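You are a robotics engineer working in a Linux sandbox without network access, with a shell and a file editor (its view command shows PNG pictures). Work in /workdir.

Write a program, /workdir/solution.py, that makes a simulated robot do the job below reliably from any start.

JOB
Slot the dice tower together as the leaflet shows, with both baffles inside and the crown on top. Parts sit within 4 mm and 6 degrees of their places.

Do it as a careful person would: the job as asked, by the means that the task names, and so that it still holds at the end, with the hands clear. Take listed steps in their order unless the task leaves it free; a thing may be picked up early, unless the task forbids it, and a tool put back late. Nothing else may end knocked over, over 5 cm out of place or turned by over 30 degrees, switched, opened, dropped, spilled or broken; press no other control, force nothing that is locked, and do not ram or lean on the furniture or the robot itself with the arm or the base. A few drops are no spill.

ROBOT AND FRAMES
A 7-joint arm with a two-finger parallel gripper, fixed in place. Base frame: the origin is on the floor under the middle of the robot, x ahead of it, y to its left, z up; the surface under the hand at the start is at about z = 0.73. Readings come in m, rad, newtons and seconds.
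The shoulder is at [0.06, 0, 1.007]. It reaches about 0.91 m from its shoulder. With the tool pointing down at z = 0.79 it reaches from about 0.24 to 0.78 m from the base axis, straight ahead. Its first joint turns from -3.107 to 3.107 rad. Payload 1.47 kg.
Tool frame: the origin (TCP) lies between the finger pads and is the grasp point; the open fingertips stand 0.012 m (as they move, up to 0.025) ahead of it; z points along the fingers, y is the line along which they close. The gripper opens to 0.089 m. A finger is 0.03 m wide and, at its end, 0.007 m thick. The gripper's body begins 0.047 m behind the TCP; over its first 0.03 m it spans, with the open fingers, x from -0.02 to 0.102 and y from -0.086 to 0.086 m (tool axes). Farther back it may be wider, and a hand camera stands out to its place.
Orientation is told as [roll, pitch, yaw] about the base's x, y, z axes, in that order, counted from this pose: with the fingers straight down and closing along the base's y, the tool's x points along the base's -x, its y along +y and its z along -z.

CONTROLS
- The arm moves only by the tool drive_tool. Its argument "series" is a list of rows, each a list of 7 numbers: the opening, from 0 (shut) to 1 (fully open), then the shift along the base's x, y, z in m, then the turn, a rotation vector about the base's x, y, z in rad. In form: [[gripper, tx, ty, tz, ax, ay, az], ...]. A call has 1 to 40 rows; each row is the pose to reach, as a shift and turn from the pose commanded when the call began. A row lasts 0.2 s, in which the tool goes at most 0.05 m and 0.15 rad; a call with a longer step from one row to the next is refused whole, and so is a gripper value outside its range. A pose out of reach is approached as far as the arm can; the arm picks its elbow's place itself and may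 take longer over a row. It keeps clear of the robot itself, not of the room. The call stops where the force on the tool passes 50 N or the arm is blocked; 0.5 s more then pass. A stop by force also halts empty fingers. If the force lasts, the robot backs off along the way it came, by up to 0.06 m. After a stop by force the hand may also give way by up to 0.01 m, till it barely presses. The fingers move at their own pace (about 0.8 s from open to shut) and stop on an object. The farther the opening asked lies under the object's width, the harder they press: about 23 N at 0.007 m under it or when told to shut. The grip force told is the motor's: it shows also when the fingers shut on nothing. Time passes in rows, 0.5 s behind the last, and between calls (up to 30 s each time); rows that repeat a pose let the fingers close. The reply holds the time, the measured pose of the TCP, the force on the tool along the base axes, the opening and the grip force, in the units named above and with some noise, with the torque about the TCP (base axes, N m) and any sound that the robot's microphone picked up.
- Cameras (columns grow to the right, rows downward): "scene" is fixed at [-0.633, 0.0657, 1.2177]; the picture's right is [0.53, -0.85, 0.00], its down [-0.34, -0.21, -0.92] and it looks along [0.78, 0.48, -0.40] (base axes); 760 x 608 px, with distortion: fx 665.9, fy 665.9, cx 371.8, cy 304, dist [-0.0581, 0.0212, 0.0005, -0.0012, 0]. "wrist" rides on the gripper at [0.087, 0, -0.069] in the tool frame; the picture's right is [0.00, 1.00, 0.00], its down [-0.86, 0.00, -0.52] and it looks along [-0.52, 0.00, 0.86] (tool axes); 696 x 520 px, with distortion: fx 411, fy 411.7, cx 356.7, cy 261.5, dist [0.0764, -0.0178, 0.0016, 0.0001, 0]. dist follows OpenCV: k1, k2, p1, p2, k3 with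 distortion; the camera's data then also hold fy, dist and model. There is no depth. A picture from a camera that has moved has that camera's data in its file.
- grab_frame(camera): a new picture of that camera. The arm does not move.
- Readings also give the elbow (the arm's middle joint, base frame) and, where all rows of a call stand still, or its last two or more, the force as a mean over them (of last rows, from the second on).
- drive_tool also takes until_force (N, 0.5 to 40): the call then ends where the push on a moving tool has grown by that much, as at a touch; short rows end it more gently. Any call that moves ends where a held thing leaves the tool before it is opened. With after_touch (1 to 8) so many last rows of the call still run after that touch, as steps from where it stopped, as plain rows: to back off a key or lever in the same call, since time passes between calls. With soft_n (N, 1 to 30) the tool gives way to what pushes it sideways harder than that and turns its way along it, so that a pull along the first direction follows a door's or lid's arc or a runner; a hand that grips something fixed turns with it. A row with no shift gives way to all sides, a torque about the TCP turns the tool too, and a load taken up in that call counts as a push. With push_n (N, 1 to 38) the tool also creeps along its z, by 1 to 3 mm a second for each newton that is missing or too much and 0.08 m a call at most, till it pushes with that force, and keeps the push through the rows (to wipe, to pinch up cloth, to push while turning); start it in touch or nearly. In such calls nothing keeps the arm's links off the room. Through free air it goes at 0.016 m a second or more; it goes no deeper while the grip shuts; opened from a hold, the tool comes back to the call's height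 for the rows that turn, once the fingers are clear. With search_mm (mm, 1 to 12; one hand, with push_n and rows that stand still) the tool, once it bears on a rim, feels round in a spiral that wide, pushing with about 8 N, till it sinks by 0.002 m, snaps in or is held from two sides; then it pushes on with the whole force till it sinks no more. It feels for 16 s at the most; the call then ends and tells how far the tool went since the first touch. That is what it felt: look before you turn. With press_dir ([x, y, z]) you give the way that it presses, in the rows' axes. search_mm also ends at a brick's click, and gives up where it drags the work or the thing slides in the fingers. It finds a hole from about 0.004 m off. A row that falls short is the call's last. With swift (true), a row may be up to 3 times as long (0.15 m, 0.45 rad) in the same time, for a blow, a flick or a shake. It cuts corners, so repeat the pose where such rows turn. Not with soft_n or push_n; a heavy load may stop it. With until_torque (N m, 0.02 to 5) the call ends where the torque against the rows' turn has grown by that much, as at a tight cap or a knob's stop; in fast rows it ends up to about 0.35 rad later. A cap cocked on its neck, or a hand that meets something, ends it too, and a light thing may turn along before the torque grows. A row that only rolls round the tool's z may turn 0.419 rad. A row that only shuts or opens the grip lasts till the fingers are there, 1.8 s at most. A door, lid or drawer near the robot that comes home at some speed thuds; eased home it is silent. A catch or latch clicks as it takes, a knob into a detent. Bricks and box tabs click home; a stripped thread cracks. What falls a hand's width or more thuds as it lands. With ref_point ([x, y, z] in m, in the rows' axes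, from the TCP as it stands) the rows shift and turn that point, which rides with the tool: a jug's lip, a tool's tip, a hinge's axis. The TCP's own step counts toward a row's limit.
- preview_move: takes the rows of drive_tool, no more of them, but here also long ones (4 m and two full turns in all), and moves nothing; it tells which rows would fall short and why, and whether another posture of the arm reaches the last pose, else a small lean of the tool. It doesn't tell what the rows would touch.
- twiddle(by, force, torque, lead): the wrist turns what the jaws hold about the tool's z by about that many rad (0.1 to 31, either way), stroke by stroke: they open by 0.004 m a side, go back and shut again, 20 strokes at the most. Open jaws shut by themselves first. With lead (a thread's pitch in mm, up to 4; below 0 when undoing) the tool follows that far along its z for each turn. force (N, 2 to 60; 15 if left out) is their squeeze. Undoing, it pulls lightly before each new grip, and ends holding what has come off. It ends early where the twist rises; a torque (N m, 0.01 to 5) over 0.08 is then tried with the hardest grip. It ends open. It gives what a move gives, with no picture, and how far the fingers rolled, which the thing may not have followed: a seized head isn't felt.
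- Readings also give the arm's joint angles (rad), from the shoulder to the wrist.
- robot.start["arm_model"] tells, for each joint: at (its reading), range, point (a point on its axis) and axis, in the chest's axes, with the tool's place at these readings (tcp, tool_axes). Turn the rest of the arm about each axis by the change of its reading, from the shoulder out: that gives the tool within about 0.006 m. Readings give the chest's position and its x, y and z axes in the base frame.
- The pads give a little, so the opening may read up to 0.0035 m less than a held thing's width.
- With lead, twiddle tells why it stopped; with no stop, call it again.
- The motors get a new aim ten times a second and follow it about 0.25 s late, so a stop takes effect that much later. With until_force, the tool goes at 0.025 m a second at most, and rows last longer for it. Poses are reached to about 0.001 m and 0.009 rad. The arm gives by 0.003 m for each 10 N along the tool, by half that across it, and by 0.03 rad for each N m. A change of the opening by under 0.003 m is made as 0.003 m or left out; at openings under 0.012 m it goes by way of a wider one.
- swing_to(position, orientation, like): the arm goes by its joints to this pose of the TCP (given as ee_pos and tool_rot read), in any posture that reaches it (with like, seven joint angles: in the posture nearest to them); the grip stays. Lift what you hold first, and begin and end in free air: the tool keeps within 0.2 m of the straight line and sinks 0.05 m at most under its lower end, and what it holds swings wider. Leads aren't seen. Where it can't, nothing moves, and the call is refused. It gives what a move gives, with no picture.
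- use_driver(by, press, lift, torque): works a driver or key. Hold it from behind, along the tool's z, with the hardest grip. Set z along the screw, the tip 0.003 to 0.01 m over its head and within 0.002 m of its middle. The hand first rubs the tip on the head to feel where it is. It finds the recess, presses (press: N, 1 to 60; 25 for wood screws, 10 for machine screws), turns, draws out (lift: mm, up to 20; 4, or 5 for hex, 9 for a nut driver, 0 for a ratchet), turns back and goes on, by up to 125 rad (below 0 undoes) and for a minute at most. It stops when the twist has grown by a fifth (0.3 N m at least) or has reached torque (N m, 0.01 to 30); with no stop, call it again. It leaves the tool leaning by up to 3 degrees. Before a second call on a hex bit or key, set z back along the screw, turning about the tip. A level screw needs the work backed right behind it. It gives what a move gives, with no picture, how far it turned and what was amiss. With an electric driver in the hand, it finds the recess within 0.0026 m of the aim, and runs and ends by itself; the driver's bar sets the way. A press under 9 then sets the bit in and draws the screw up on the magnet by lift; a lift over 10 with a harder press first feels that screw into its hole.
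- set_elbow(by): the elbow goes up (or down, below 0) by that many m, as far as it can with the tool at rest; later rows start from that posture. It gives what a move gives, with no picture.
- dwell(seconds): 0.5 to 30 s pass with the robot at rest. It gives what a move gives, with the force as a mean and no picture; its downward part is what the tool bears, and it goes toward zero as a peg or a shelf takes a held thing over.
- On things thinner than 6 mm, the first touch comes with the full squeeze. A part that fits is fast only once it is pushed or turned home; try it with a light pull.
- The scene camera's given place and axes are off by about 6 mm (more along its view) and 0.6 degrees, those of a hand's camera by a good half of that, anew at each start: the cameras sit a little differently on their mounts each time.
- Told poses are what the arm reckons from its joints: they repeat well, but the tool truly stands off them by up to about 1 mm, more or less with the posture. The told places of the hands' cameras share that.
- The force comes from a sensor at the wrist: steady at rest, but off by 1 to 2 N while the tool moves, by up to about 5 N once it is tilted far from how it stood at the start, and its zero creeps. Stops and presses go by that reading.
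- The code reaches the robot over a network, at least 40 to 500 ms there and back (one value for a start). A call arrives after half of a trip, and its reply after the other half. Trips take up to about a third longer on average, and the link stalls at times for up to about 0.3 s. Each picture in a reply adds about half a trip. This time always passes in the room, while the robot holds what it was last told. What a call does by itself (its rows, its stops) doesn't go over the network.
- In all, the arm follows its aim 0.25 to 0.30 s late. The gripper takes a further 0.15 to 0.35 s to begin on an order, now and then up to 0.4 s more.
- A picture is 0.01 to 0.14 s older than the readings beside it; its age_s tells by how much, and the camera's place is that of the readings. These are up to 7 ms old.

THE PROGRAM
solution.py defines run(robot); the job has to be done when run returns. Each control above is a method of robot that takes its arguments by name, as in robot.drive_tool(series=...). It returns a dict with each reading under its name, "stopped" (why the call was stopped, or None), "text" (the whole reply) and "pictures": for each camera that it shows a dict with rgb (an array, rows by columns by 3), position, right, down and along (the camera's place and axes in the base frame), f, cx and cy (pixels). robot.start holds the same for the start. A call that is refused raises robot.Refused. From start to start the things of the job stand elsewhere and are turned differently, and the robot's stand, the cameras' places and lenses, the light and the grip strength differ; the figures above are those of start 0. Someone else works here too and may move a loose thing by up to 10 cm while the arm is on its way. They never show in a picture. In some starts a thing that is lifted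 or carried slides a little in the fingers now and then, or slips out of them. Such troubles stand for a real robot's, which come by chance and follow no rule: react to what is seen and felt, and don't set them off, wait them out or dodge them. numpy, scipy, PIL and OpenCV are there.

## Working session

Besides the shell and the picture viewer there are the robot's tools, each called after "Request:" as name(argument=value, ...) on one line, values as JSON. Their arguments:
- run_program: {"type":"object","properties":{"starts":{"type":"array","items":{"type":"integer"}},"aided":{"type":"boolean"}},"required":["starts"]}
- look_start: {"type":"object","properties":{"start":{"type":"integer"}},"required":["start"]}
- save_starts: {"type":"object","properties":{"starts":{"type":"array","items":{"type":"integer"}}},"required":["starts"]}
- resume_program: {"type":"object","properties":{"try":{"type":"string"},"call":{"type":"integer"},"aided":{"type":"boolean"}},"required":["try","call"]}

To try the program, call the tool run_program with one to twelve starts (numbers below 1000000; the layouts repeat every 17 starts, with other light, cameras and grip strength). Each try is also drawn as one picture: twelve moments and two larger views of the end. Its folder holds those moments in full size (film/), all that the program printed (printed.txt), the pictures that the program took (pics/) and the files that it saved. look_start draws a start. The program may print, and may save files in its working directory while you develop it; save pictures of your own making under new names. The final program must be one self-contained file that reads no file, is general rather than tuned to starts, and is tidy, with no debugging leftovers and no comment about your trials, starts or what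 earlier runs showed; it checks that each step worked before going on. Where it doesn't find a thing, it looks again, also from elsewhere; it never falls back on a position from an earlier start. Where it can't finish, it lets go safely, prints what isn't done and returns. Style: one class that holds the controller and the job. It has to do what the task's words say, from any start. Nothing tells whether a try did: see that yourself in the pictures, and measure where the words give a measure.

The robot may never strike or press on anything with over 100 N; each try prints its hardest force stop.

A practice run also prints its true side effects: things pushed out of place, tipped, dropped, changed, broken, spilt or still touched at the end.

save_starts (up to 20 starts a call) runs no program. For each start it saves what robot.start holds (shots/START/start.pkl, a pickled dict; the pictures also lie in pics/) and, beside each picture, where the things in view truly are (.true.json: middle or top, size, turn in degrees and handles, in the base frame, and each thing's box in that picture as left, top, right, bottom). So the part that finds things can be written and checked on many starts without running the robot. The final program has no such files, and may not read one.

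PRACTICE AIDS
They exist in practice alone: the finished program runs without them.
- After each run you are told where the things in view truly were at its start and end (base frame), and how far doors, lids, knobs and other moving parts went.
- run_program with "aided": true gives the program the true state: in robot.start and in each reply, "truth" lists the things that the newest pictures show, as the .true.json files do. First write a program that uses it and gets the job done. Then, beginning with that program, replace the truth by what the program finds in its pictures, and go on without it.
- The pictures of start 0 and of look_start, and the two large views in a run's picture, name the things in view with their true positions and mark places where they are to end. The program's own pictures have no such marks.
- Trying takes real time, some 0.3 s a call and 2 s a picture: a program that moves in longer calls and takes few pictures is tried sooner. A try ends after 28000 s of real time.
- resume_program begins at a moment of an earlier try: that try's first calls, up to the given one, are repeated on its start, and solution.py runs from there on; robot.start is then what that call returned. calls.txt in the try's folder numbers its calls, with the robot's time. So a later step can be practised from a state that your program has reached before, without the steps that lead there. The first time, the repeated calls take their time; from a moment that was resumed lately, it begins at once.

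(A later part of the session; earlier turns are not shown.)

```bash
cd /workdir/dev; sed -n 1,470p src/d_job.py
```

```text
# ---------------------------------------------------------------- the job

class Setback(Exception):
    """A step didn't work; the job looks at how things stand and goes on from there."""


class DiceTower:
    def __init__(self, robot):
        self.robot = robot
        self.reply = robot.start
        self.commanded, self.opening = self.tool, 89.0
        self.held, self.grip = None, None
        self.mount = inv(self.tool) @ make_view(robot.start["pictures"]["wrist"]).told
        self.mount_error, self.scene_error = np.eye(4), np.eye(4)
        self.rack_colour, self.tower, self.setbacks = None, None, 0
        self.post = (shape(block(-28, 28, -28, 28, 0, POST_HEIGHT)), pose(*POST, TABLE))
        self.unknown = [(shape(block(-1500, 1500, -1500, 1500, 0, 270)), pose(z=TABLE)), self.post]
        self.leaflet = shape(block(-330, 330, 220, 450, 0, 130), block(-330, 330, 260, 450, 0, 260))
        self.board = self.thing("board", "board", board_shape(), None)
        self.base = self.thing("base", "base", base_shape(), WALNUT, spans=(0, 65, 0), lift=50)
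        top, wall, baffle = GROOVE_Z + WALL_HEIGHT, wall_shape(), baffle_shape()
        walls = [self.thing(f"{name} side wall", "wall", wall, BIRCH, spans=(0, 6, 0), lift=30,
                            home=pose(215 * side, 80, WALL_HEIGHT), stages=(62, 27, 0), slack=7,
                            seat=pose(TOWER_X, WALL_Y * side, top))
                 for name, side in (("first", -1), ("second", 1))]
        baffles = [self.thing(f"{name} baffle", "baffle", baffle, YELLOW, spans=(0, 6, 42), lift=30,
                              home=pose(215 * side, -102, 42, 90), stages=(78, 54, 0), slack=25,
                              seat=pose(TOWER_X + SLOT_ENDS[side][0], 0, GROOVE_Z + SLOT_ENDS[side][1],
                                        pitch=side * (90 - SLOPE)) @ pose(z=24, yaw=90))
                   for name, side in (("upper", -1), ("lower", 1))]
        panels = [self.thing(f"{name} end panel", "panel", panel_shape(height), colour, spans=(71.2, 6, 0), lift=30,
                             home=pose(215 * side, 10, height, 90), stages=(height + 12, height - 50, 44, 0),
                             slack=7,
                             seat=pose(TOWER_X + 35 * side, 0, top, 90))
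                  for name, colour, side, height in (("blue", BLUE, -1, 187), ("red", RED, 1, 135))]
        self.crown = self.thing("crown", "crown", crown_shape(), WALNUT, spans=(6, 6, 0), lift=45,
                                stages=(34, 21, 4.5), slack=3, seat=pose(TOWER_X, 0, top - 12))
        self.walls, self.plates = walls, walls + baffles + panels
        self.parts = self.plates + [self.crown]

    @staticmethod
    def thing(name, kind, form, colour, **more):
        """A thing at the pose T. Its spans are its widths between the fingers along its axes; its home is in
        the board's frame, its seat in the base's, and its stages are heights over the seat on the way in."""
        return SimpleNamespace(name=name, kind=kind, shape=form, colour=colour, T=None, placed=False, **more)

    @property
    def tool(self):
        return told_tool(self.reply)

    @property
    def width(self):
        return self.reply["width"] * 1e3

    @property
    def placed(self):
        return [part for part in self.parts if part.placed]

    def known(self, *without):
        return [t for t in (self.board, self.base, *self.parts) if t.T is not None and t not in (self.held, *without)]

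    def scenery(self, *without):
        """Shape and pose of everything that is known to stand about."""
        if self.board.T is None:
            return self.unknown
        return [(t.shape, t.T) for t in self.known(*without)] + [(self.leaflet, self.board.T), self.post]

    def outline(self, sag=0):
        """Points on the hand and on what it holds, in the tool's frame, and on where that may slide to."""
        points = hand_points(round(self.width))
        if self.held is None:
            return points
        load = carry(self.grip, skin(self.held.shape.boxes, 11))
        return np.vstack([points, load, load - sag * self.tool[2, :3]])

    # ---- moving

    def rows(self, tools):
        now = self.commanded
        turns = Rotation.from_matrix(tools[:, :3, :3] @ now[:3, :3].T).as_rotvec()
        return np.c_[np.full(len(tools), self.opening / 89), (tools[:, :3, 3] - now[:3, 3]) / 1e3, turns].tolist()

    def drive(self, tools, **limits):
        """Runs through the tool poses; tells whether it came to the last."""
        for part in np.array_split(tools, -(-len(tools) // 40)):
            self.reply = self.robot.drive_tool(series=self.rows(part), **limits)
            distance, angle = apart(self.tool, part[-1])
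            arrived = not self.reply["stopped"] and distance < 6 and angle < 2.5
            # The commanded pose is only known by reckoning, so it is kept drawn toward the measured one.
            trust = 0 if "push_n" in limits else arrived * (0.6 if distance < 2 else 0.75)
            self.commanded = self.tool @ nudge(step_of(inv(self.tool) @ part[-1]) * trust)
            self.check_load()
            if not arrived:
                return False
        return True

    def check_load(self):
        if self.held is not None and self.reply["stopped"]:
            self.reply = self.robot.dwell(seconds=1.0)
        if self.held is not None and abs(self.width - self.span(self.held, inv(self.grip))) > 3.8:
            lost, self.held = self.held, None
            raise Setback(f"the {lost.name} slipped out of the fingers")

    def glide(self, goal, speed=60.0, **limits):
        """A straight move at about that many mm a second."""
        tools = between(coordinates(self.tool), coordinates(goal), speed / 5, 4, eased=not limits)
        return self.drive(np.array([*tools, goal]), **limits)

    def travel(self, goal):
        """Goes to the tool pose by a way that keeps the hand and its load clear of everything."""
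        for attempt, (margin, sag) in enumerate(((22, 14), (16, 14), (16, 0), (12, 0), (8, 0))):
            way = find_way(self.tool, goal, self.outline(sag), self.scenery(), margin, attempt + 5 * self.setbacks)
            if way is None:
                continue
            shift, turn = (45, 8) if self.held is None else (30, 6)
            tools = np.vstack([between(a, b, shift, turn, eased=True) for a, b in zip(way, way[1:])])
            if not self.drive(np.array([*tools, goal])):
                raise Setback("the arm was held up on its way")
            return
        raise Setback("the arm found no way to a pose")

    def swing_elbow(self, out):
        """Goes to free air, and there swings the elbow out past the post or upright."""
        facing = np.clip(coordinates(self.tool)[3], 0, 170)
        spot = SHOULDER + ([40, 560, 90] if self.held is None else [40, 520, 190])
        self.travel(tools_at(np.array([[*spot, facing, 0, 0]]))[0])
        like = [0.7, 0.5, 1.2, 1.2, -0.5, 1.7] if out else [1.5, 0.3, 0.0, 1.3, 0.0, 1.6]
        try:
            self.reply = self.robot.swing_to(position=list(self.reply["ee_pos"]),
                                             orientation=list(self.reply["tool_rot"]),
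                                             like=[*like, self.reply["joint angles"][6]])
        except self.robot.Refused:
            # Wide swings need an empty hand.
            self.put_back()
            raise
        self.commanded = self.tool
        self.check_load()

    def place_elbow(self, tools):
        """Has the elbow out if the tool poses lie behind the post, and upright if they don't."""
        behind = max(heading(wrist_of(tool)) for tool in tools) > 103
        joints = self.reply["joint angles"]
        swung = joints[1] * np.sin(joints[2])
        if abs(joints[2]) > 1.7 or not ((joints[1] > 0 and swung > 0.35) if behind else abs(swung) < 0.25):
            self.swing_elbow(behind)

    def set_opening(self, opening):
        self.opening = opening
        self.drive(np.array([self.commanded] * 3))

    # ---- looking

    def snap(self):
        view = make_view(self.robot.grab_frame(camera="wrist")["pictures"]["wrist"])
        view.T, view.tool = view.told @ self.mount_error, view.told @ inv(self.mount)
        view.riders = [(shape(*finger_solids(self.width)), view.tool)]
        if self.held is not None:
            view.riders.append((self.held.shape, view.tool @ self.grip))
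        return view

    def overview(self):
        view = make_view(self.robot.grab_frame(camera="scene")["pictures"]["scene"])
        view.T = self.scene_error @ view.told
        view.riders = [(shape(*hand_solids(self.width)), self.tool)]
        return view

    def look(self, point, distance, bearing, elevation):
        """A picture of the point from about that side; bearing 0 is the robot's side."""
        toward = heading(SHOULDER - point) + bearing
        now, choices = coordinates(self.tool), []
        for aside, higher, farther in itertools.product((0, -15, 15, -35, 35, -70, 70), (0, 10, 22), (0, 50, 110, 180)):
            sight = pose(*point, toward + aside, -min(elevation + higher, 89)) @ pose(distance + farther, pitch=-90)
            for roll in range(0, 360, 15):
                tool = sight @ pose(yaw=roll) @ inv(self.mount)
                place = coordinates(tool)
                cost = norm(place[4:]) + 0.08 * abs(place[3] - now[3]) + abs(aside) + 1.5 * higher + farther / 4
                if reach_margin(tool) > 30 and norm(place[4:]) < 50 and heading(wrist_of(tool)) < 108:
                    choices.append((cost, tool))
        outline, scenery = self.outline(), self.scenery()
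        for _, tool in sorted(choices, key=lambda choice: choice[0]):
            if arm_clearance(tool[None], outline, scenery)[0] > 28:
                if self.held is None and heading(wrist_of(tool)) > 103:
                    self.place_elbow([tool])
                self.travel(tool)
                return self.snap()
        raise Setback("there is no place to look from")

    def refit(self, things, views, spread, frame=None, least=0.5):
        """Fits the things, as one, to the views; they keep their poses unless they are seen well."""
        result = fit([(t.shape, t.T) for t in things], things[0].T if frame is None else frame, views, spread,
                     self.scenery(*things))
        result.good = result.share > least and result.count > 40
        if result.good:
            for t in things:
                t.T = result.motion @ t.T
        return result

    def survey(self):
        """Looks over the board, calibrates the cameras there and finds everything that is on it."""
        if self.held is None:
            self.set_opening(89)
        centre = self.rough_board() if self.board.T is None else self.board.T[:3, 3]
        outward = heading(centre - SHOULDER) - 90
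        # Each survey looks from other places than the one before.
        wider, turned = (1, 1.5, 0.7, 1.9)[self.setbacks % 4], (0, -15, 15)[self.setbacks % 3]
        views = [self.look(carry(pose(*centre, outward), np.array([x, y, 0]) * wider), distance, bearing + turned, rise)
                 for x, y, distance, bearing, rise in ((110, 0, 400, 100, 72), (0, 0, 530, 0, 85),
                                                       (-50, -40, 420, 45, 58), (50, 40, 440, -45, 58),
                                                       (-110, 0, 400, -100, 72))]
        self.calibrate(views)
        if self.board.T is None or not self.refit([self.board], views, (2, 2, 2, 0.05, 0.05, 0.4), least=0.3).good:
            self.find_board(views, centre, outward)
        loose = [thing for thing in (self.base, self.crown) if not thing.placed and thing is not self.held]
        for thing in loose:
            self.locate(thing, views)
        views += [self.look(centre if thing.T is None else thing.T[:3, 3], 290, bearing + turned, 55)
                  for thing, bearing in ((self.base, -60), (self.crown, 180), (self.base, 60))]
        self.calibrate(views)
        self.refit([self.board], views, (2, 2, 2, 0.05, 0.05, 0.4), least=0.35)
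        for thing in loose + [plate for plate in self.plates if not plate.placed and plate is not self.held]:
            locate = self.locate if thing in loose else self.locate_plate
            if not locate(thing, views) and not self.search(thing, views):
                raise Setback(f"the {thing.name} wasn't found")
            thing.placed = thing is not self.base and self.seated(thing)
        things = [(t.shape, t.T) for t in self.known()]
        result = fit(things, self.board.T @ pose(z=60), [self.overview()], (12, 12, 12, 0.6, 0.6, 0.6), [self.post])
        self.scene_error = inv(result.motion) @ self.scene_error

    def calibrate(self, views):
        if self.held is None:
            self.mount_error = hand_eye(views)
        for view in views:
            view.T = view.told @ self.mount_error

    def rough_board(self):
        """The middle of the green felt, from both cameras."""
        views = [self.overview(), self.snap()]
        image, grid = top_view(views, np.r_[SHOULDER[:2], FELT], 1000, 10, lambda rgb: greenness(rgb).clip(0))
        return best_places(image, grid, lambda x, y: rectangle(x, y, 300, 180), 360, range(0, 180, 15), 1)[0][1][:3, 3]

    def find_board(self, views, centre, outward):
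        """Finds the board; the plates are taken to stand on it as they did, at first in their racks."""
        before = self.board.T
        image, grid = top_view(views, centre, 520, 5, greenness)
        self.board.T = best_places(image, grid, board_pattern, 400, outward + np.arange(-88, 90, 2), 1)[0][1]
        self.refit([self.board], views, (6, 6, 1, 0.05, 0.05, 1.5), least=0.2)
        if not self.refit([self.board], views, (2, 2, 1, 0.05, 0.05, 0.4), least=0.3).good:
            self.board.T = before
            raise Setback("the board wasn't found")
        for plate in self.plates:
            plate.T = self.board.T @ (plate.home if before is None or plate.T is None else inv(before) @ plate.T)
        self.refit([self.board, *self.plates], views, (2, 2, 1, 0.05, 0.05, 0.4), least=0.42)
        racks = carry(self.board.T, np.array([[[x, y, 16] for x in (-175, 175) for y in range(-140, 60, 10)]]))
        colours = np.vstack([sample(view.rgb, project(view, racks))[0][visible(view, racks[0], self.scenery())]
                             for view in views])
        self.rack_colour = np.median(colours, axis=0)

    def brownness(self, rgb):
        red = chroma(rgb)[0] - chroma(self.rack_colour)[0]
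        return np.clip((red - 0.02) / 0.05, -1, 1) * (red < 0.3)

    def buried(self, thing, T):
        """How much of the thing would lie within other things at this pose, unless it stands in a slot."""
        if abs(T[2, 2]) > 0.98 and thing in self.plates or thing is self.base or thing.placed:
            return 0.0
        body = carry(T, filling(thing.shape, 200)) + 2 * UP
        within = [inside(form.solids, carry(inv(P), body))
                  for form, P in self.scenery(thing) if form is not self.leaflet]
        return np.any([body[:, 2] < TABLE, *within], axis=0).mean()

    def best_guess(self, thing, guesses, views, spread, least, enough=200):
        """Gives the thing the guessed pose that fits the views best; tells whether any fits."""
        riders = self.placed if thing is self.base else []
        others, results = self.scenery(thing, *riders), [(least, None)]
        for guess in guesses:
            for _ in range(2):
                group = [(thing.shape, guess)] + [(part.shape, guess @ part.seat) for part in riders]
                result = fit(group, guess @ pose(*thing.shape.hull.mean(0)), views, spread, others)
                guess = result.motion @ guess
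            results.append((result.share * min(result.count / enough, 1) - self.buried(thing, guess), guess))
        thing.T = max(results, key=lambda result: result[0])[1]
        for part in riders:
            part.T = None if thing.T is None else thing.T @ part.seat
        return thing.T is not None

    def locate_plate(self, plate, views):
        """Finds a plate where it was last seen, with a closer look at that place if need be."""
        last, spread = plate.T, (1, 2, 1, 1, 0.4, 0.5)
        if last is None or self.best_guess(plate, [last], views, spread, 0.55, enough=120):
            return last is not None
        plate.T = last
        closer = [self.look(carry(last, plate.shape.hull.mean(0)), 330, bearing, 50) for bearing in (-50, 50)]
        return self.best_guess(plate, [last], views + closer, spread, 0.5)

    def locate(self, thing, views):
        """Finds the base or the crown wherever it stands upright."""
        guesses = [] if thing.T is None else [thing.T]
        pattern, level, turns, spread = ((base_pattern, 30, 360, (4, 4, 0.5, 0.05, 0.05, 2.5)) if thing is self.base
                                         else (crown_pattern, 20, 90, (3, 3, 3, 4, 4, 3)))
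        others = self.scenery(thing, *self.placed) if thing is self.base else self.scenery(thing)
        image, grid = top_view(views, self.board.T[:3, 3] + UP * level, 420, 3, self.brownness, others)
        places = [T for score, T in best_places(image, grid, pattern, 150, range(0, turns, 4), 3) if score > 0.25]
        guesses += [T @ pose(z=-level, yaw=turn) for T in places for turn in ((0,) if thing is self.base else (0, 90))]
        return (self.best_guess(thing, guesses, views, spread, 0.55)
                or self.best_guess(thing, guesses, views, (5, 5, 6, 5, 5, 3), 0.48))

    def search(self, thing, views):
        """Finds a thing by its colour, however it has fallen, and measures it from close by."""
        things, masks = [t for t in self.known(thing) if t is not self.board], []
        alike = [t for t in things if norm(np.subtract(t.colour, thing.colour)[:2]) < 0.27]
        for view in views:
            mask = likeness(cv2.GaussianBlur(view.rgb, None, 1.2), thing.colour, self.rack_colour)
            mask[silhouette(view, [(t.shape, t.T) for t in things] + view.riders) & (mask < 0)] = 0
            mask[silhouette(view, [(t.shape, t.T) for t in alike])] = 0
            masks.append(mask)
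        guesses = [T for _, T in likely_poses(thing.shape, views, masks, self.board.T, 10)]
        return self.best_guess(thing, guesses, views, (3, 3, 3, 3, 3, 3), 0.4) and self.examine(thing, views)

    def examine(self, thing, views=()):
        """Measures a thing that lies or leans somewhere, and which way round it is."""
        middle = thing.shape.hull.mean(0)
        views = [*views, *(self.look(carry(thing.T, middle), 250, bearing, 60) for bearing in (-70, 70))]
        turns = [pose(), pose(pitch=180), pose(roll=180), pose(yaw=90 if thing is self.crown else 180)]
        guesses = [thing.T @ pose(*middle) @ turn @ pose(*-middle) for turn in turns]
        return self.best_guess(thing, guesses, views, (2, 2, 2, 2, 2, 2), 0.5)

    def inspect_tower(self):
        """Measures the base and what stands in it; a part that isn't in its place is to be set anew."""
        placed = self.placed
        point = carry(self.base.T, np.array([TOWER_X, 0, 135] if placed else [-25, 0, 30]))
        side = np.sign(self.reply["joint angles"][6]) or 1
        views = [self.look(point, 290 if placed else 270, side * bearing, 48) for bearing in (40, 120)]
        if not self.refit([self.base], views, (3, 3, 0.7, 0.1, 0.1, 1.5), least=0.45).good:
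            raise Setback("the base isn't where it was")
        for part in placed:
            part.T = self.base.T @ part.seat
        for part in placed:
            spread = (3, 3, 4, 3, 3, 1.5) if part is self.crown else (1.5, 3, 4, 1.2, 0.7, 0.7)
            seen = self.refit([part], views, spread)
            if part.kind == placed[-1].kind and not (self.seated(part) and (seen.good or seen.count < 80)):
                part.placed = False
                raise Setback(f"the {part.name} isn't in its place")
        steps = [step_of(inv(self.base.T) @ wall.T @ inv(wall.seat)) for wall in self.walls if wall.placed]
        self.tower = self.base.T @ nudge(np.mean(steps, axis=0)) if len(steps) == 2 else self.base.T

    def offset(self, part):
        """Shift and turn of a part from its seat, whichever way round it is."""
        steps = [step_of(inv(self.base.T @ part.seat) @ part.T @ pose(yaw=turn)) for turn in (0, 180)]
        return min(steps, key=lambda step: norm(step[3:]))

    def seated(self, part):
        """Until the crown is on, the walls may lean in their grooves and take the other parts along."""
        step = self.offset(part)
        return abs(step[2]) < 3.2 and norm(step[:3]) < (3.8 if part is self.crown else 9) and norm(step[3:]) < 4

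    # ---- choosing grips and places

    @staticmethod
    def span(thing, grasp):
        return thing.spans[np.abs(grasp[:3, 1]).argmax()]

    def gape(self, thing, grasp):
        span = self.span(thing, grasp)
        return 16 if span == 6 else min(89, round(span) + (20 if thing is self.base else 9))

    @staticmethod
    def grips(thing):
        """Ways to hold the thing for setting it: (cost, the tool's pose in the thing's frame)."""
        if thing.kind == "base":
            return [(abs(lean), pointing_down(pose(-58, 0, 52, turn, lean)))
                    for turn in (0, 180) for lean in (0, 12, -12, 24, -24)]
        if thing.kind == "crown":
            return [(abs(lean), pointing_down(pose(yaw=side) @ pose(0, 49 if side % 180 else 46, 0, turn)
                                              @ pose(-lean / 3, 0, 9 + abs(lean) / 4, 0, lean) @ pose(z=26)))
                    for side in (0, 90, 180, 270) for turn in (0, 180) for lean in (0, 10, -10, 25, -25, 45, -45)]
        if thing.kind == "baffle":
            return [(5 * abs(x), pointing_down(pose(x, 0, 3, turn))) for turn in (0, 180) for x in (0, 6, -6)]
        return [(max(lean, -2 * lean) + 2 * higher, pointing_down(pose(0, 0, abs(lean) / 5 + higher - 24, turn, lean)))
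                for turn in (0, 180) for lean in (0, 8, 16, 24, 32, -8, -20, -32) for higher in (0, 6, 11, 16)]

    def makeshift_grips(self, thing):
        """Ways to get hold of a fallen part: the crown from below, a plate at any edge or across two edges."""
        middle = pose(*thing.shape.hull.mean(0))
        if thing is self.crown:
            return [(cost, middle @ pose(pitch=180) @ inv(middle) @ grasp) for cost, grasp in self.grips(thing)]
        half_x, _, half_z = np.ptp(thing.shape.hull, axis=0) / 2
        grips = []
        for side, turn, lean in itertools.product((0, 90, 180, 270), (0, 180), (0, 25, -25, 50, -50)):
            edge = half_z if side in (0, 180) else 35.6 if thing.kind == "panel" else min(half_x, 45)
            at = middle @ pose(pitch=side) @ pose(z=edge - 3, yaw=turn, pitch=lean)
            grips.append((abs(lean) / 2, pointing_down(at)))
        if thing.kind == "wall":  # It is wider than the fingers open.
            return grips
        baffle = thing.kind == "baffle"
        tip = fingertip(thing.spans[2 if baffle else 0])
        for face, turn, lean, along, deeper in itertools.product(
                (90, -90), (0, 180), (0, 15, -15, 30, -30, 45, -45), (0, 15, -15, -30), (0, 8)):
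            at = middle @ (pose(along, roll=face) if baffle else pose(z=along, roll=face) @ pose(yaw=90))
            height = 15 * np.sin(np.radians(abs(lean))) - 2.6 - deeper
            grips.append((abs(lean) + abs(along) / 2 - deeper,
                          pointing_down(at @ pose(z=height, yaw=turn, pitch=lean) @ pose(z=tip))))
        return grips

    def rests(self, part):
        """Where a fallen part can be put for a new grip: a plate in a rack or on the tower, the crown on its side."""
        middle = pose(*-part.shape.hull.mean(0))
        if part is self.crown:
            return [self.board.T @ pose(215 * rack, -30, 16 + half, yaw, roll=roll) @ pose(yaw=side) @ middle
                    for rack in (1, -1) for yaw in (0, 90, 180, 270) for roll in (90, -90)
                    for side, half in ((0, 49), (90, 52))]
        others, body = self.scenery(part, self.board), skin(part.shape.boxes)
        slots = [T for T in self.slots(part) if clearance(T[None], body, others)[0] > 5]
        if part.kind == "wall":
            return slots
        # A baffle bridges the walls with its length, a panel with its height; the edge to be gripped juts out.
        ahead, yaws = (pose(22), range(60, 121, 15)) if part.kind == "baffle" else (pose(y=-18), range(-40, 41, 20))
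        return slots + [self.tower @ pose(TOWER_X, 0, GROOVE_Z + WALL_HEIGHT + 3, turn) @ ahead @ pose(yaw=yaw, roll=90)
                        @ pose(yaw=flip) @ middle for turn in (0, 180) for yaw in yaws for flip in (0, 180)]

    def slots(self, plate):
        """The poses in which the plate can stand in either rack."""
        return [self.board.T @ pose(shift) @ plate.home @ pose(yaw=turn)
                for shift in (0, -2 * plate.home[0, 3]) for turn in (0, 180)]

    def racked(self, thing):
        return thing in self.plates and any(np.hypot(*apart(thing.T, T)) < 8 for T in self.slots(thing))

    def in_tower(self, part):
        return norm(self.offset(part)) < 45

    @staticmethod
    def ease(tools, opening, obstacles):
        """The lesser of the room about the hand and the reach to spare, up to 25; the fingertips need less."""
        tools, points = np.array(tools), hand_points(round(opening))
        reach, tips = reach_margin(tools).min(), points[:, 2] > fingertip(opening) - 14
        return reach if reach < 0 else min(25, reach, arm_clearance(tools, points[~tips], obstacles, 25).min(),
                                           6 * clearance(tools, points[tips], obstacles, 5).min())

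    def way_out(self, thing, T):
        """The straight move that frees the thing from what it stands in or lies under, with least rubbing."""
        body, others = carry(T, filling(thing.shape, 300)), self.scenery(thing)
        ways = [T[:3, 2], UP] + [side * T[:3, axis] + rise * UP
                                 for rise in (1, 0.2) for axis in (2, 0) for side in (1, -1)]
        lengths, choices = np.arange(5.0, 240, 5), []
        for way in (way / norm(way) for way in ways if way[2] > 0.1):
            moves = np.array([pose(*way * length) for length in lengths])
            free = (lengths >= thing.lift) & (clearance(moves, body, others) > 8)
            last = free.argmax() if free.any() else len(free) - 1
            swept = (body + moves[:last + 1, None, :3, 3]).reshape(-1, 3)
            rubbing = sum(inside(form.solids, carry(inv(P), swept)).sum() for form, P in others)
            choices.append((rubbing + lengths[last] / 5 + 4 * len(choices), moves[last]))
            if rubbing == 0 and way[2] > 0.9:
                break
        return min(choices, key=lambda choice: choice[0])[1]

    def choose_grip(self, thing, T, grips, routes, fitted=()):
        """The plan that is easiest for taking the thing at T and bringing it along a route, if there is one."""
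        there = self.scenery(thing, *fitted)
        here = there if any(np.hypot(*apart(T, route[-1])) < 50 for route in routes) else self.scenery(thing)
        out, plans = np.eye(4) if thing.placed else self.way_out(thing, T), []
        for cost, grasp in grips:
            gape = self.gape(thing, grasp)
            taking = self.ease([T @ grasp @ pose(z=-back) for back in (0, 25, 60)] + [out @ T @ grasp], gape, here)
            for route in routes if taking > 3 else ():
                setting = self.ease([goal @ grasp for goal in route], gape, there)
                if setting > 3:
                    plans.append(SimpleNamespace(cost=cost + 250 / taking + 250 / setting, grasp=grasp, out=out,
                                                 route=route))
```

```bash
cd /workdir/dev; sed -n 471,882p src/d_job.py
```

```text
        return min(plans, key=lambda plan: plan.cost, default=None)

    def plan_setting(self, part, T):
        """A plan for setting the part in the tower. Only a wall can go in with a makeshift grip."""
        wall = part.kind == "wall"
        turns = (0,) if wall else (0, 180)
        routes = [[self.tower @ part.seat @ pose(z=up, yaw=turn) for up in part.stages] for turn in turns]
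        plan = self.choose_grip(part, T, self.grips(part), routes, () if wall else (self.base, *self.placed))
        return plan or (self.choose_grip(part, T, self.makeshift_grips(part), routes) if wall else None)

    def building_ease(self, T):
        """How easily the hand gets at the baffles' slots and the tower's top with the base there."""
        racked = [(part.shape, part.T) for part in self.plates if part.kind == "panel" and not part.placed]
        racked.append((self.leaflet, self.board.T))
        eases = []
        for part in self.parts:
            if not part.placed and part.kind != "wall":
                grasps = [grasp for cost, grasp in self.grips(part) if cost in (0, 16)]
                stages = (0, 40, 80) if part.kind == "baffle" else (part.stages[0] + 10,)
                ways = [np.array([T @ part.seat @ pose(z=up) @ grasp for up in stages]) for grasp in grasps]
                tools = max(ways, key=lambda way: reach_margin(way).min())
                eases.append(self.ease(tools, 18, racked) if part.kind == "baffle" else reach_margin(tools).min())
                # A stretched arm can't bend its elbow round the post.
                eases.append(3 * (118 - heading(wrist_of(tools[-1]))))
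        return min(eases)

    def choose_site(self, crown):
        """A free place near the base at which the tower can be built, with the crown at that pose."""
        racks = shape(*self.board.shape.solids[1:])
        obstacles = self.scenery(self.base, self.board, self.crown) + [(racks, self.board.T), (self.crown.shape, crown)]
        obstacles = [(form, pose(z=50) @ T) for form, T in obstacles]
        footprint, sites = skin([[(-112, -56, 10), (112, 56, 34)]]), []
        for x, y, turn, skew in itertools.product(range(-30, 31, 15), range(-110, 71, 15), (0, 180), (0, -14, 14)):
            T = self.board.T @ pose(x, y, 0, turn + skew)
            free = clearance((pose(z=50) @ T)[None], footprint, obstacles)[0]
            if free > 10:
                distance, angle = apart(self.base.T, T)
                gap = norm((T @ self.crown.seat)[:2, 3] - crown[:2, 3])
                merit = min(self.building_ease(T), 20) + min(free, 20) / 3 + min(gap, 160) / 15
                sites.append((merit - distance / 25 - angle / 30, T))
        return max(sites, key=lambda site: site[0], default=(0, self.base.T))[1]

    # ---- taking and setting

    def approach(self, thing, grasp):
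        """Brings the open fingers to a little before the grasp, and measures the thing from there."""
        self.set_opening(self.gape(thing, grasp))
        self.travel(thing.T @ grasp @ pose(z=-65))
        spread = (2, 2, 1, 1.5, 1.5, 1.5) if thing is self.crown else (1, 1.5, 0.5, 0.5, 0.1, 0.7)
        seen = self.refit([thing], [self.snap()], spread, least=0.4)
        if not seen.good and seen.count > 40:
            raise Setback(f"the {thing.name} isn't where it was")
        self.glide(thing.T @ grasp @ pose(z=-58))

    def seize(self, thing, grasp):
        if self.glide(thing.T @ grasp @ pose(z=-7), 25, until_force=5):
            self.glide(thing.T @ grasp, 8, until_force=5)
        if apart(self.tool, thing.T @ grasp)[0] < 4:
            self.set_opening(0)
        if self.opening > 0 or abs(self.width - self.span(thing, grasp)) > 3.8:
            raise Setback(f"the fingers didn't get the {thing.name}")
        self.held, self.grip = thing, inv(grasp)

    def take(self, thing, plan):
        """Lifts the thing; if it stood upright and slides far in the fingers, grips it afresh."""
        self.place_elbow([thing.T @ plan.grasp] + [goal @ plan.grasp for goal in plan.route])
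        self.approach(thing, plan.grasp)
        racked = self.racked(thing)
        for attempt in range(4):
            self.seize(thing, plan.grasp)
            self.glide(plan.out @ self.tool, 30)
            self.measure_load(self.snap())
            slide, tilt = apart(plan.grasp, inv(self.grip))
            firm = slide < (12 if thing.kind in ("wall", "panel") else 6) and tilt < 3
            if firm or attempt == 3 or thing.T[2, 2] < 0.99:
                return
            if racked and (inv(thing.T) @ self.tool @ self.grip)[2, 3] > 15:
                thing.T, racked = thing.T @ pose(y=8, z=16), False
                self.glide(thing.T @ pose(z=8) @ inv(self.grip), 20)
            self.set_down(thing.T)

    def measure_load(self, view):
        """Measures how the held thing sits in the fingers; it may have turned or slid down between them."""
        load, down = self.held, -view.tool[2, :3]
        frame = view.tool @ pose(z=12, pitch=np.degrees(np.arctan2(down[0], down[2])))
        view.riders, overview, scenery = view.riders[:1], self.overview(), self.scenery()
        expected, results = view.tool @ self.grip, []
        pads = carry(view.tool @ pose(z=fingertip(self.width)), skin([[(-15, 0, -39), (15, 0, -2)]], 2))
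        for slide in range(0, 36, 5):
            T = pose(*frame[:3, 2] * slide) @ expected
            result = fit([(load.shape, T)], frame, [view, overview], (0.4, 0.5, 2, 1, 2, 0.5), scenery)
            T = result.motion @ T
            if slide == 0 or inside(load.shape.solids, carry(inv(T), pads)).any():
                results.append((result.share - 0.03 * min(apart(T, expected)[0], 4), T))
        merit, T = max(results, key=lambda result: result[0])
        if merit > 0.3:
            T = fit([(load.shape, T)], frame, [view], (0.3, 0.4, 0.5, 0.4, 0.4, 0.4), scenery).motion @ T
            self.grip = inv(view.tool) @ T
        view.riders.append((load.shape, view.tool @ self.grip))

    def set_down(self, T):
        self.glide(pose(z=5) @ T @ inv(self.grip), 25, until_force=8)
        self.glide(pose(z=-0.5) @ T @ inv(self.grip), 8, until_force=8)
        self.let_go()

    def let_go(self):
        thing, self.held = self.held, None
        thing.T = self.tool @ self.grip
        self.set_opening(self.gape(thing, inv(self.grip)))

    def back_off(self):
        """Draws the open fingers off what they held: along that thing if they point about along it."""
        axis = self.grip[:3, 2]
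        self.glide(self.tool @ pose(*65 * (axis if axis[2] < -0.8 else -UP)), 40)

    def shift(self, thing, plan):
        """Carries the thing to where the plan's route ends and leaves it there."""
        self.take(thing, plan)
        try:
            self.travel(plan.route[0] @ inv(self.grip))
        except Setback:
            self.put_back()
            raise
        self.measure_load(self.snap())
        self.set_down(plan.route[-1])
        self.back_off()

    def site_base(self):
        """Moves the base to where the tower can be built, unless it stands at such a place."""
        present = self.building_ease(self.base.T) if self.base.T[2, 2] > 0.9998 else -np.inf
        if present > 12:
            return
        site = self.choose_site(self.crown.T)
        if self.building_ease(site) < 10:
            site = self.make_room(site)
        if self.building_ease(site) > present + 3:
            plan = self.choose_grip(self.base, self.base.T, self.grips(self.base), [[pose(z=50) @ site, site]])
            if plan is None:
                raise Setback("the base can't be taken")
            self.shift(self.base, plan)

    def make_room(self, site):
        """Moves the crown to the board's near edge if that frees a better site; tells the site to use."""
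        crown, body = self.crown, skin(self.crown.shape.boxes)
        for x in (0, 45, -45, 85, -85):
            spot = self.board.T @ pose(x, -126)
            if clearance((pose(z=15) @ spot)[None], body, self.scenery(crown, self.board))[0] > 12:
                better = self.choose_site(spot)
                routes = [[pose(z=45) @ T, T] for T in (spot @ pose(yaw=turn) for turn in (0, 90, 180, 270))]
                plan = self.choose_grip(crown, crown.T, self.grips(crown), routes)
                if plan and self.building_ease(better) > self.building_ease(site) + 4:
                    self.shift(crown, plan)
                    return better
                break
        return site

    def retrieve(self, part):
        """Lays a fallen part where it can be gripped for setting."""
        routes = [[pose(z=35) @ T, T] for T in self.rests(part) if self.plan_setting(part, T)]
        grips = self.makeshift_grips(part)
        plan = self.get_at(part, lambda T: self.choose_grip(part, T, grips, routes))
        self.shift(part, plan)
        if not self.examine(part):
            raise Setback(f"the {part.name} didn't stay where it was put")

    def get_at(self, part, planner):
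        """The planner's plan for the part; a baffle or panel that has none is first drawn out of where it lies."""
        plan = planner(part.T)
        if plan is None and part.kind in ("baffle", "panel") and not self.racked(part) and not self.in_tower(part):
            self.drag(part, *self.choose_drag(part, planner))
            plan = planner(part.T)
        if plan is None:
            raise Setback(f"the {part.name} can't be taken where it lies")
        return plan

    def touches(self, part):
        """Poses in which the shut fingertips bear on the part over its middle: (lean, the tool's pose)."""
        ray = carry(part.T, part.shape.hull.mean(0)) + np.outer(np.arange(120), UP)
        top, scenery = ray[inside(part.shape.solids, carry(inv(part.T), ray))][-1], self.scenery(part)
        for yaw, (pitch, roll) in itertools.product(range(0, 360, 20), DRAG_LEANS):
            tool = pointing_down(pose(*top, yaw, pitch, roll))
            tool = tool @ pose(*np.sign(tool[2, :2].round(3)) * [15, 7], -fingertip(0))
            if self.ease([tool, tool @ pose(z=-50)], 0, scenery) > 3:
                yield np.hypot(pitch, roll), tool

    def choose_drag(self, part, planner):
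        """A touch and a level move that bring the part to where it has a plan, or else toward the open."""
        touches, scenery, choices = list(self.touches(part)), self.scenery(part), []
        middle, lodged = carry(part.T, part.shape.hull.mean(0)), self.buried(part, part.T)
        to_board = inv(self.board.T)
        limits = np.maximum(np.abs(carry(to_board, middle)[:2]), (280, 160))
        for length, bearing in itertools.product((30, 60, 100), range(0, 360, 30)):
            way = pose(yaw=bearing + 13 * self.setbacks)[:3, 0] * length
            moves = [pose(*way * share) for share in (0.25, 0.5, 0.75, 1)]
            if (np.abs(carry(to_board, middle + way)[:2]) > limits).any():
                continue
            eases = [self.ease([move @ tool for move in moves[1::2]], 0, scenery) for _, tool in touches]
            ways = [(lean + 250 / ease, tool) for ease, (lean, tool) in zip(eases, touches) if ease > 3]
            if ways:
                cost, tool = min(ways, key=lambda way: way[0])
                rubbing = [max(self.buried(part, move @ part.T) - lodged, 0) for move in moves]
                plan = planner(moves[-1] @ part.T) if rubbing[-1] == 0 else None
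                free = room((middle + way + 60 * UP)[None, None], scenery, 90)[0]
                cost += (plan.cost + length / 4 if plan else 500 - 2 * free - length / 2) + 400 * sum(rubbing)
                choices.append((cost, tool, moves[-1]))
        if not choices:
            raise Setback(f"the {part.name} can't be drawn out of where it lies")
        return min(choices, key=lambda choice: choice[0])[1:]

    def drag(self, part, touch, move):
        """Draws the part along under the shut fingertips; one that stands on edge tips over."""
        self.place_elbow([touch, move @ touch])
        self.set_opening(0)
        self.travel(touch @ pose(z=-50))
        self.glide(pose(z=5) @ touch, 20, until_force=4)
        self.glide(pose(z=-6) @ touch, 8, until_force=4)
        self.glide(move @ self.tool, 15, push_n=6, press_dir=[0, 0, -1])
        self.glide(pose(z=20) @ self.tool, 30)
        part.T = move @ part.T
        if not self.examine(part):
            raise Setback(f"the {part.name} has tipped or turned")

    def align(self, part):
        """Measures the held part and the tower in one picture; tells whether the tower is where it was."""
        view = self.snap()
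        self.measure_load(view)
        standing = [self.base] if part.kind == "wall" else self.placed
        seen = self.refit(standing, [view], (1.2, 1.2, 0.6, 0.1, 0.1, 0.4), self.tower @ part.seat, 0.38)
        if seen.good:
            self.tower = seen.motion @ self.tower
            if self.base not in standing:
                self.base.T = seen.motion @ self.base.T
        return seen.share > 0.3 or seen.count < 60

    def hook(self, part, side):
        """Poses over the seat that ease a wall into its groove with one corner first, or that catch one wall
        with the crown and draw it toward the other."""
        if part.kind == "wall":
            foot = pose(z=-WALL_HEIGHT)
            return [foot @ pose(side * x, 0, z, pitch=side * tilt) @ inv(foot)
                    for x, z, tilt in ((-3.5, 27, 4), (-3.5, 18, 4), (2, 18, 4), (2, 12, 0))]
        splay = max(apart(self.walls[0].T, self.walls[1].T)[0] / 2 - WALL_Y, 0)
        return [pose(0, side * y, z, roll=side * tilt)
                for y, z, tilt in ((-splay - 3, 21, 5), (-splay - 3, 11.5, 5), (splay + 2, 11.5, 5), (splay + 2, 6, 0))]

    def way_in(self, part, stage, following, aside):
        """The tool's poses from one of the part's stages to the next."""
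        seat = self.tower @ part.seat
        ways = [[pose(z=stage), pose(z=max(following, stage - 30))]]
        if part.kind in ("wall", "crown") and following == part.stages[-1]:
            ways = [self.hook(part, side) for side in (1, -1)]
        if part.kind == "panel" and stage == part.stages[1]:
            # A panel keeps a little away from the baffles' ends while it passes them.
            seat = self.tower @ pose(2 * np.sign(part.seat[0, 3] - TOWER_X)) @ part.seat
        # The crown draws the walls upright over the base.
        end = self.base.T @ part.seat if part is self.crown and following == part.stages[-1] else seat
        ways = [np.array([seat @ pose(*aside) @ T for T in way] + [end @ pose(z=following)]) @ inv(self.grip)
                for way in ways]
        return max(ways, key=lambda way: reach_margin(way).min())

    def feel_along(self, part, way, home):
        """Moves the part through the tool poses, stopping at a touch; tells whether it got through."""
        for goal in way[:-1]:
            self.glide(goal, 6, until_force=7)
            if apart(self.tool, goal)[0] > 3:
                return False
        self.glide(way[-1], 15, until_force=7)
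        aim = way[-1] @ self.grip
        if home and part is self.crown:
            self.measure_load(self.snap())
        distance, angle = apart(self.tool @ self.grip, aim)
        return distance < (part.slack if home else 3) and angle < 3

    def insert(self, part):
        """Slides the held part home, stage by stage; where it catches, tries a little to the side."""
        for stage, following in zip(part.stages, part.stages[1:]):
            for aside in ((0, 0), (0, 0), (0, 1.4), (0, -1.4), (1.5, 0), (-1.5, 0), (3, 0), (-3, 0)):
                if not self.align(part) and stage == part.stages[0]:
                    raise Setback("the tower isn't where it was")
                start, *way = self.way_in(part, stage, following, aside)
                self.glide(start, 20)
                if self.feel_along(part, way, following == part.stages[-1]):
                    break
                self.glide(start, 20, until_force=10)
            else:
                self.glide(self.tower @ part.seat @ pose(z=part.stages[0] + 8) @ inv(self.grip), 25, until_force=10)
                raise Setback(f"the {part.name} doesn't go in")

    def fetch(self, part):
        """Takes the part with a grip in which it can be set."""
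        if part.kind == "wall":
            taken = [np.sign(wall.seat[1, 3]) for wall in self.walls if wall.placed]
            far = np.sign((self.base.T[:3, 3] - SHOULDER) @ self.base.T[:3, 1])
            part.seat[1, 3] = WALL_Y * (-taken[0] if taken else far)
        # Of two like parts, the one nearer to where it goes in is taken.
        entry = self.tower @ part.seat @ pose(z=200)
        alike = [other for other in self.parts if other.shape is part.shape and not other.placed]
        twin = min(alike, key=lambda other: apart(other.T, entry)[0])
        part.T, twin.T = twin.T, part.T
        plan = self.plan_setting(part, part.T)
        if plan is None:
            self.retrieve(part)
            plan = self.plan_setting(part, part.T)
        if plan is None:
            raise Setback(f"the {part.name} can't be taken and set within reach")
        part.seat = inv(self.tower) @ plan.route[-1] @ pose(z=-part.stages[-1])
        self.take(part, plan)

    def set_part(self, part):
        if self.held is part:
            self.place_elbow([self.tower @ part.seat @ pose(z=part.stages[0]) @ inv(self.grip)])
        else:
            self.fetch(part)
        self.travel(self.tower @ part.seat @ pose(z=part.stages[0] + 8) @ inv(self.grip))
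        self.insert(part)
        self.let_go()
        part.placed = True
        self.back_off()
        if part.kind == "baffle":
            self.push_home(part)

    def push_home(self, baffle):
        """Pushes the baffle that was just let go to the ends of its slots, with the shut fingertips."""
        start, touch = self.tool, inv(self.grip)
        touch[:3, 3] = 0, 0, fingertip(0) - 1.5
        self.set_opening(0)
        self.glide(self.tower @ baffle.seat @ touch, 12, until_force=6)
        self.glide(start, 40)

    def straighten(self, wall):
        """Pinches a leaning wall at its top and stands it upright."""
        seat = self.base.T @ wall.seat
        plan = self.choose_grip(wall, wall.T, self.grips(wall), [[seat]])
        if plan is not None:
            self.place_elbow([seat @ plan.grasp])
            self.approach(wall, plan.grasp)
            self.seize(wall, plan.grasp)
            self.glide(seat @ pose(y=-0.3 * np.sign(wall.seat[1, 3])) @ plan.grasp, 8, until_force=7)
            self.let_go()
            self.back_off()

    def put_back(self):
        """Leaves what the hand holds where it was taken."""
        if self.held is not None:
            with contextlib.suppress(Setback):
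                self.travel(pose(z=25) @ self.held.T @ inv(self.grip))
        if self.held is not None:
            self.glide(pose(z=25) @ self.held.T @ inv(self.grip), 15, until_force=5)
            self.measure_load(self.snap())
            self.set_down(self.held.T)
            self.back_off()

    def regroup(self):
        """After a setback, frees the hand and brings the arm into the open."""
        if self.held is not next((part for part in self.parts if not part.placed), None):
            self.put_back()
        if self.held is None:
            self.set_opening(min(self.width + 10, 89))
            if self.ease([self.tool @ pose(z=-50)], self.width, self.scenery()) > 3:
                self.glide(self.tool @ pose(z=-50), 40)
        self.swing_elbow(False)

    def assemble(self):
        self.survey()
        if not self.placed and self.held is None:
            self.site_base()
        for part in self.parts:
            if not part.placed:
                self.inspect_tower()
                leaning = [wall for wall in self.walls if wall.placed and abs(self.offset(wall)[1]) > 3]
                if leaning and self.held is None:
                    for wall in leaning:
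                        self.straighten(wall)
                    self.inspect_tower()
                self.set_part(part)
        self.inspect_tower()

    def faults(self):
        """What the last inspection shows to be out of tolerance."""
        for part in self.parts:
            middle = pose(*part.shape.hull.mean(0))
            step = step_of(inv(middle) @ nudge(self.offset(part)) @ middle)
            if norm(step[:3]) > 4 or norm(step[3:]) > 6:
                yield f"the {part.name} is {norm(step[:3]):.0f} mm and {norm(step[3:]):.0f} degrees off its place"

    def build(self):
        """Assembles the tower, going on afresh after each setback; tells what isn't done."""
        troubles = []
        for self.setbacks in range(MOST_SETBACKS):
            try:
                if self.setbacks:
                    self.regroup()
                self.assemble()
                return list(self.faults())
            except (Setback, self.robot.Refused) as setback:
                print("Setback:", setback)
                troubles.append(str(setback))
                if troubles[-5:] == troubles[-1:] * 5:
                    break
        with contextlib.suppress(Setback, self.robot.Refused):
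            self.put_back()
            self.regroup()
        missing = [f"the {part.name} isn't set" for part in self.parts if not part.placed]
        return missing or ["the tower couldn't be checked"]

    def run(self):
        faults = self.build()
        print("Not done: " + "; ".join(faults) if faults else "The dice tower is complete.")


def run(robot):
    DiceTower(robot).run()
```

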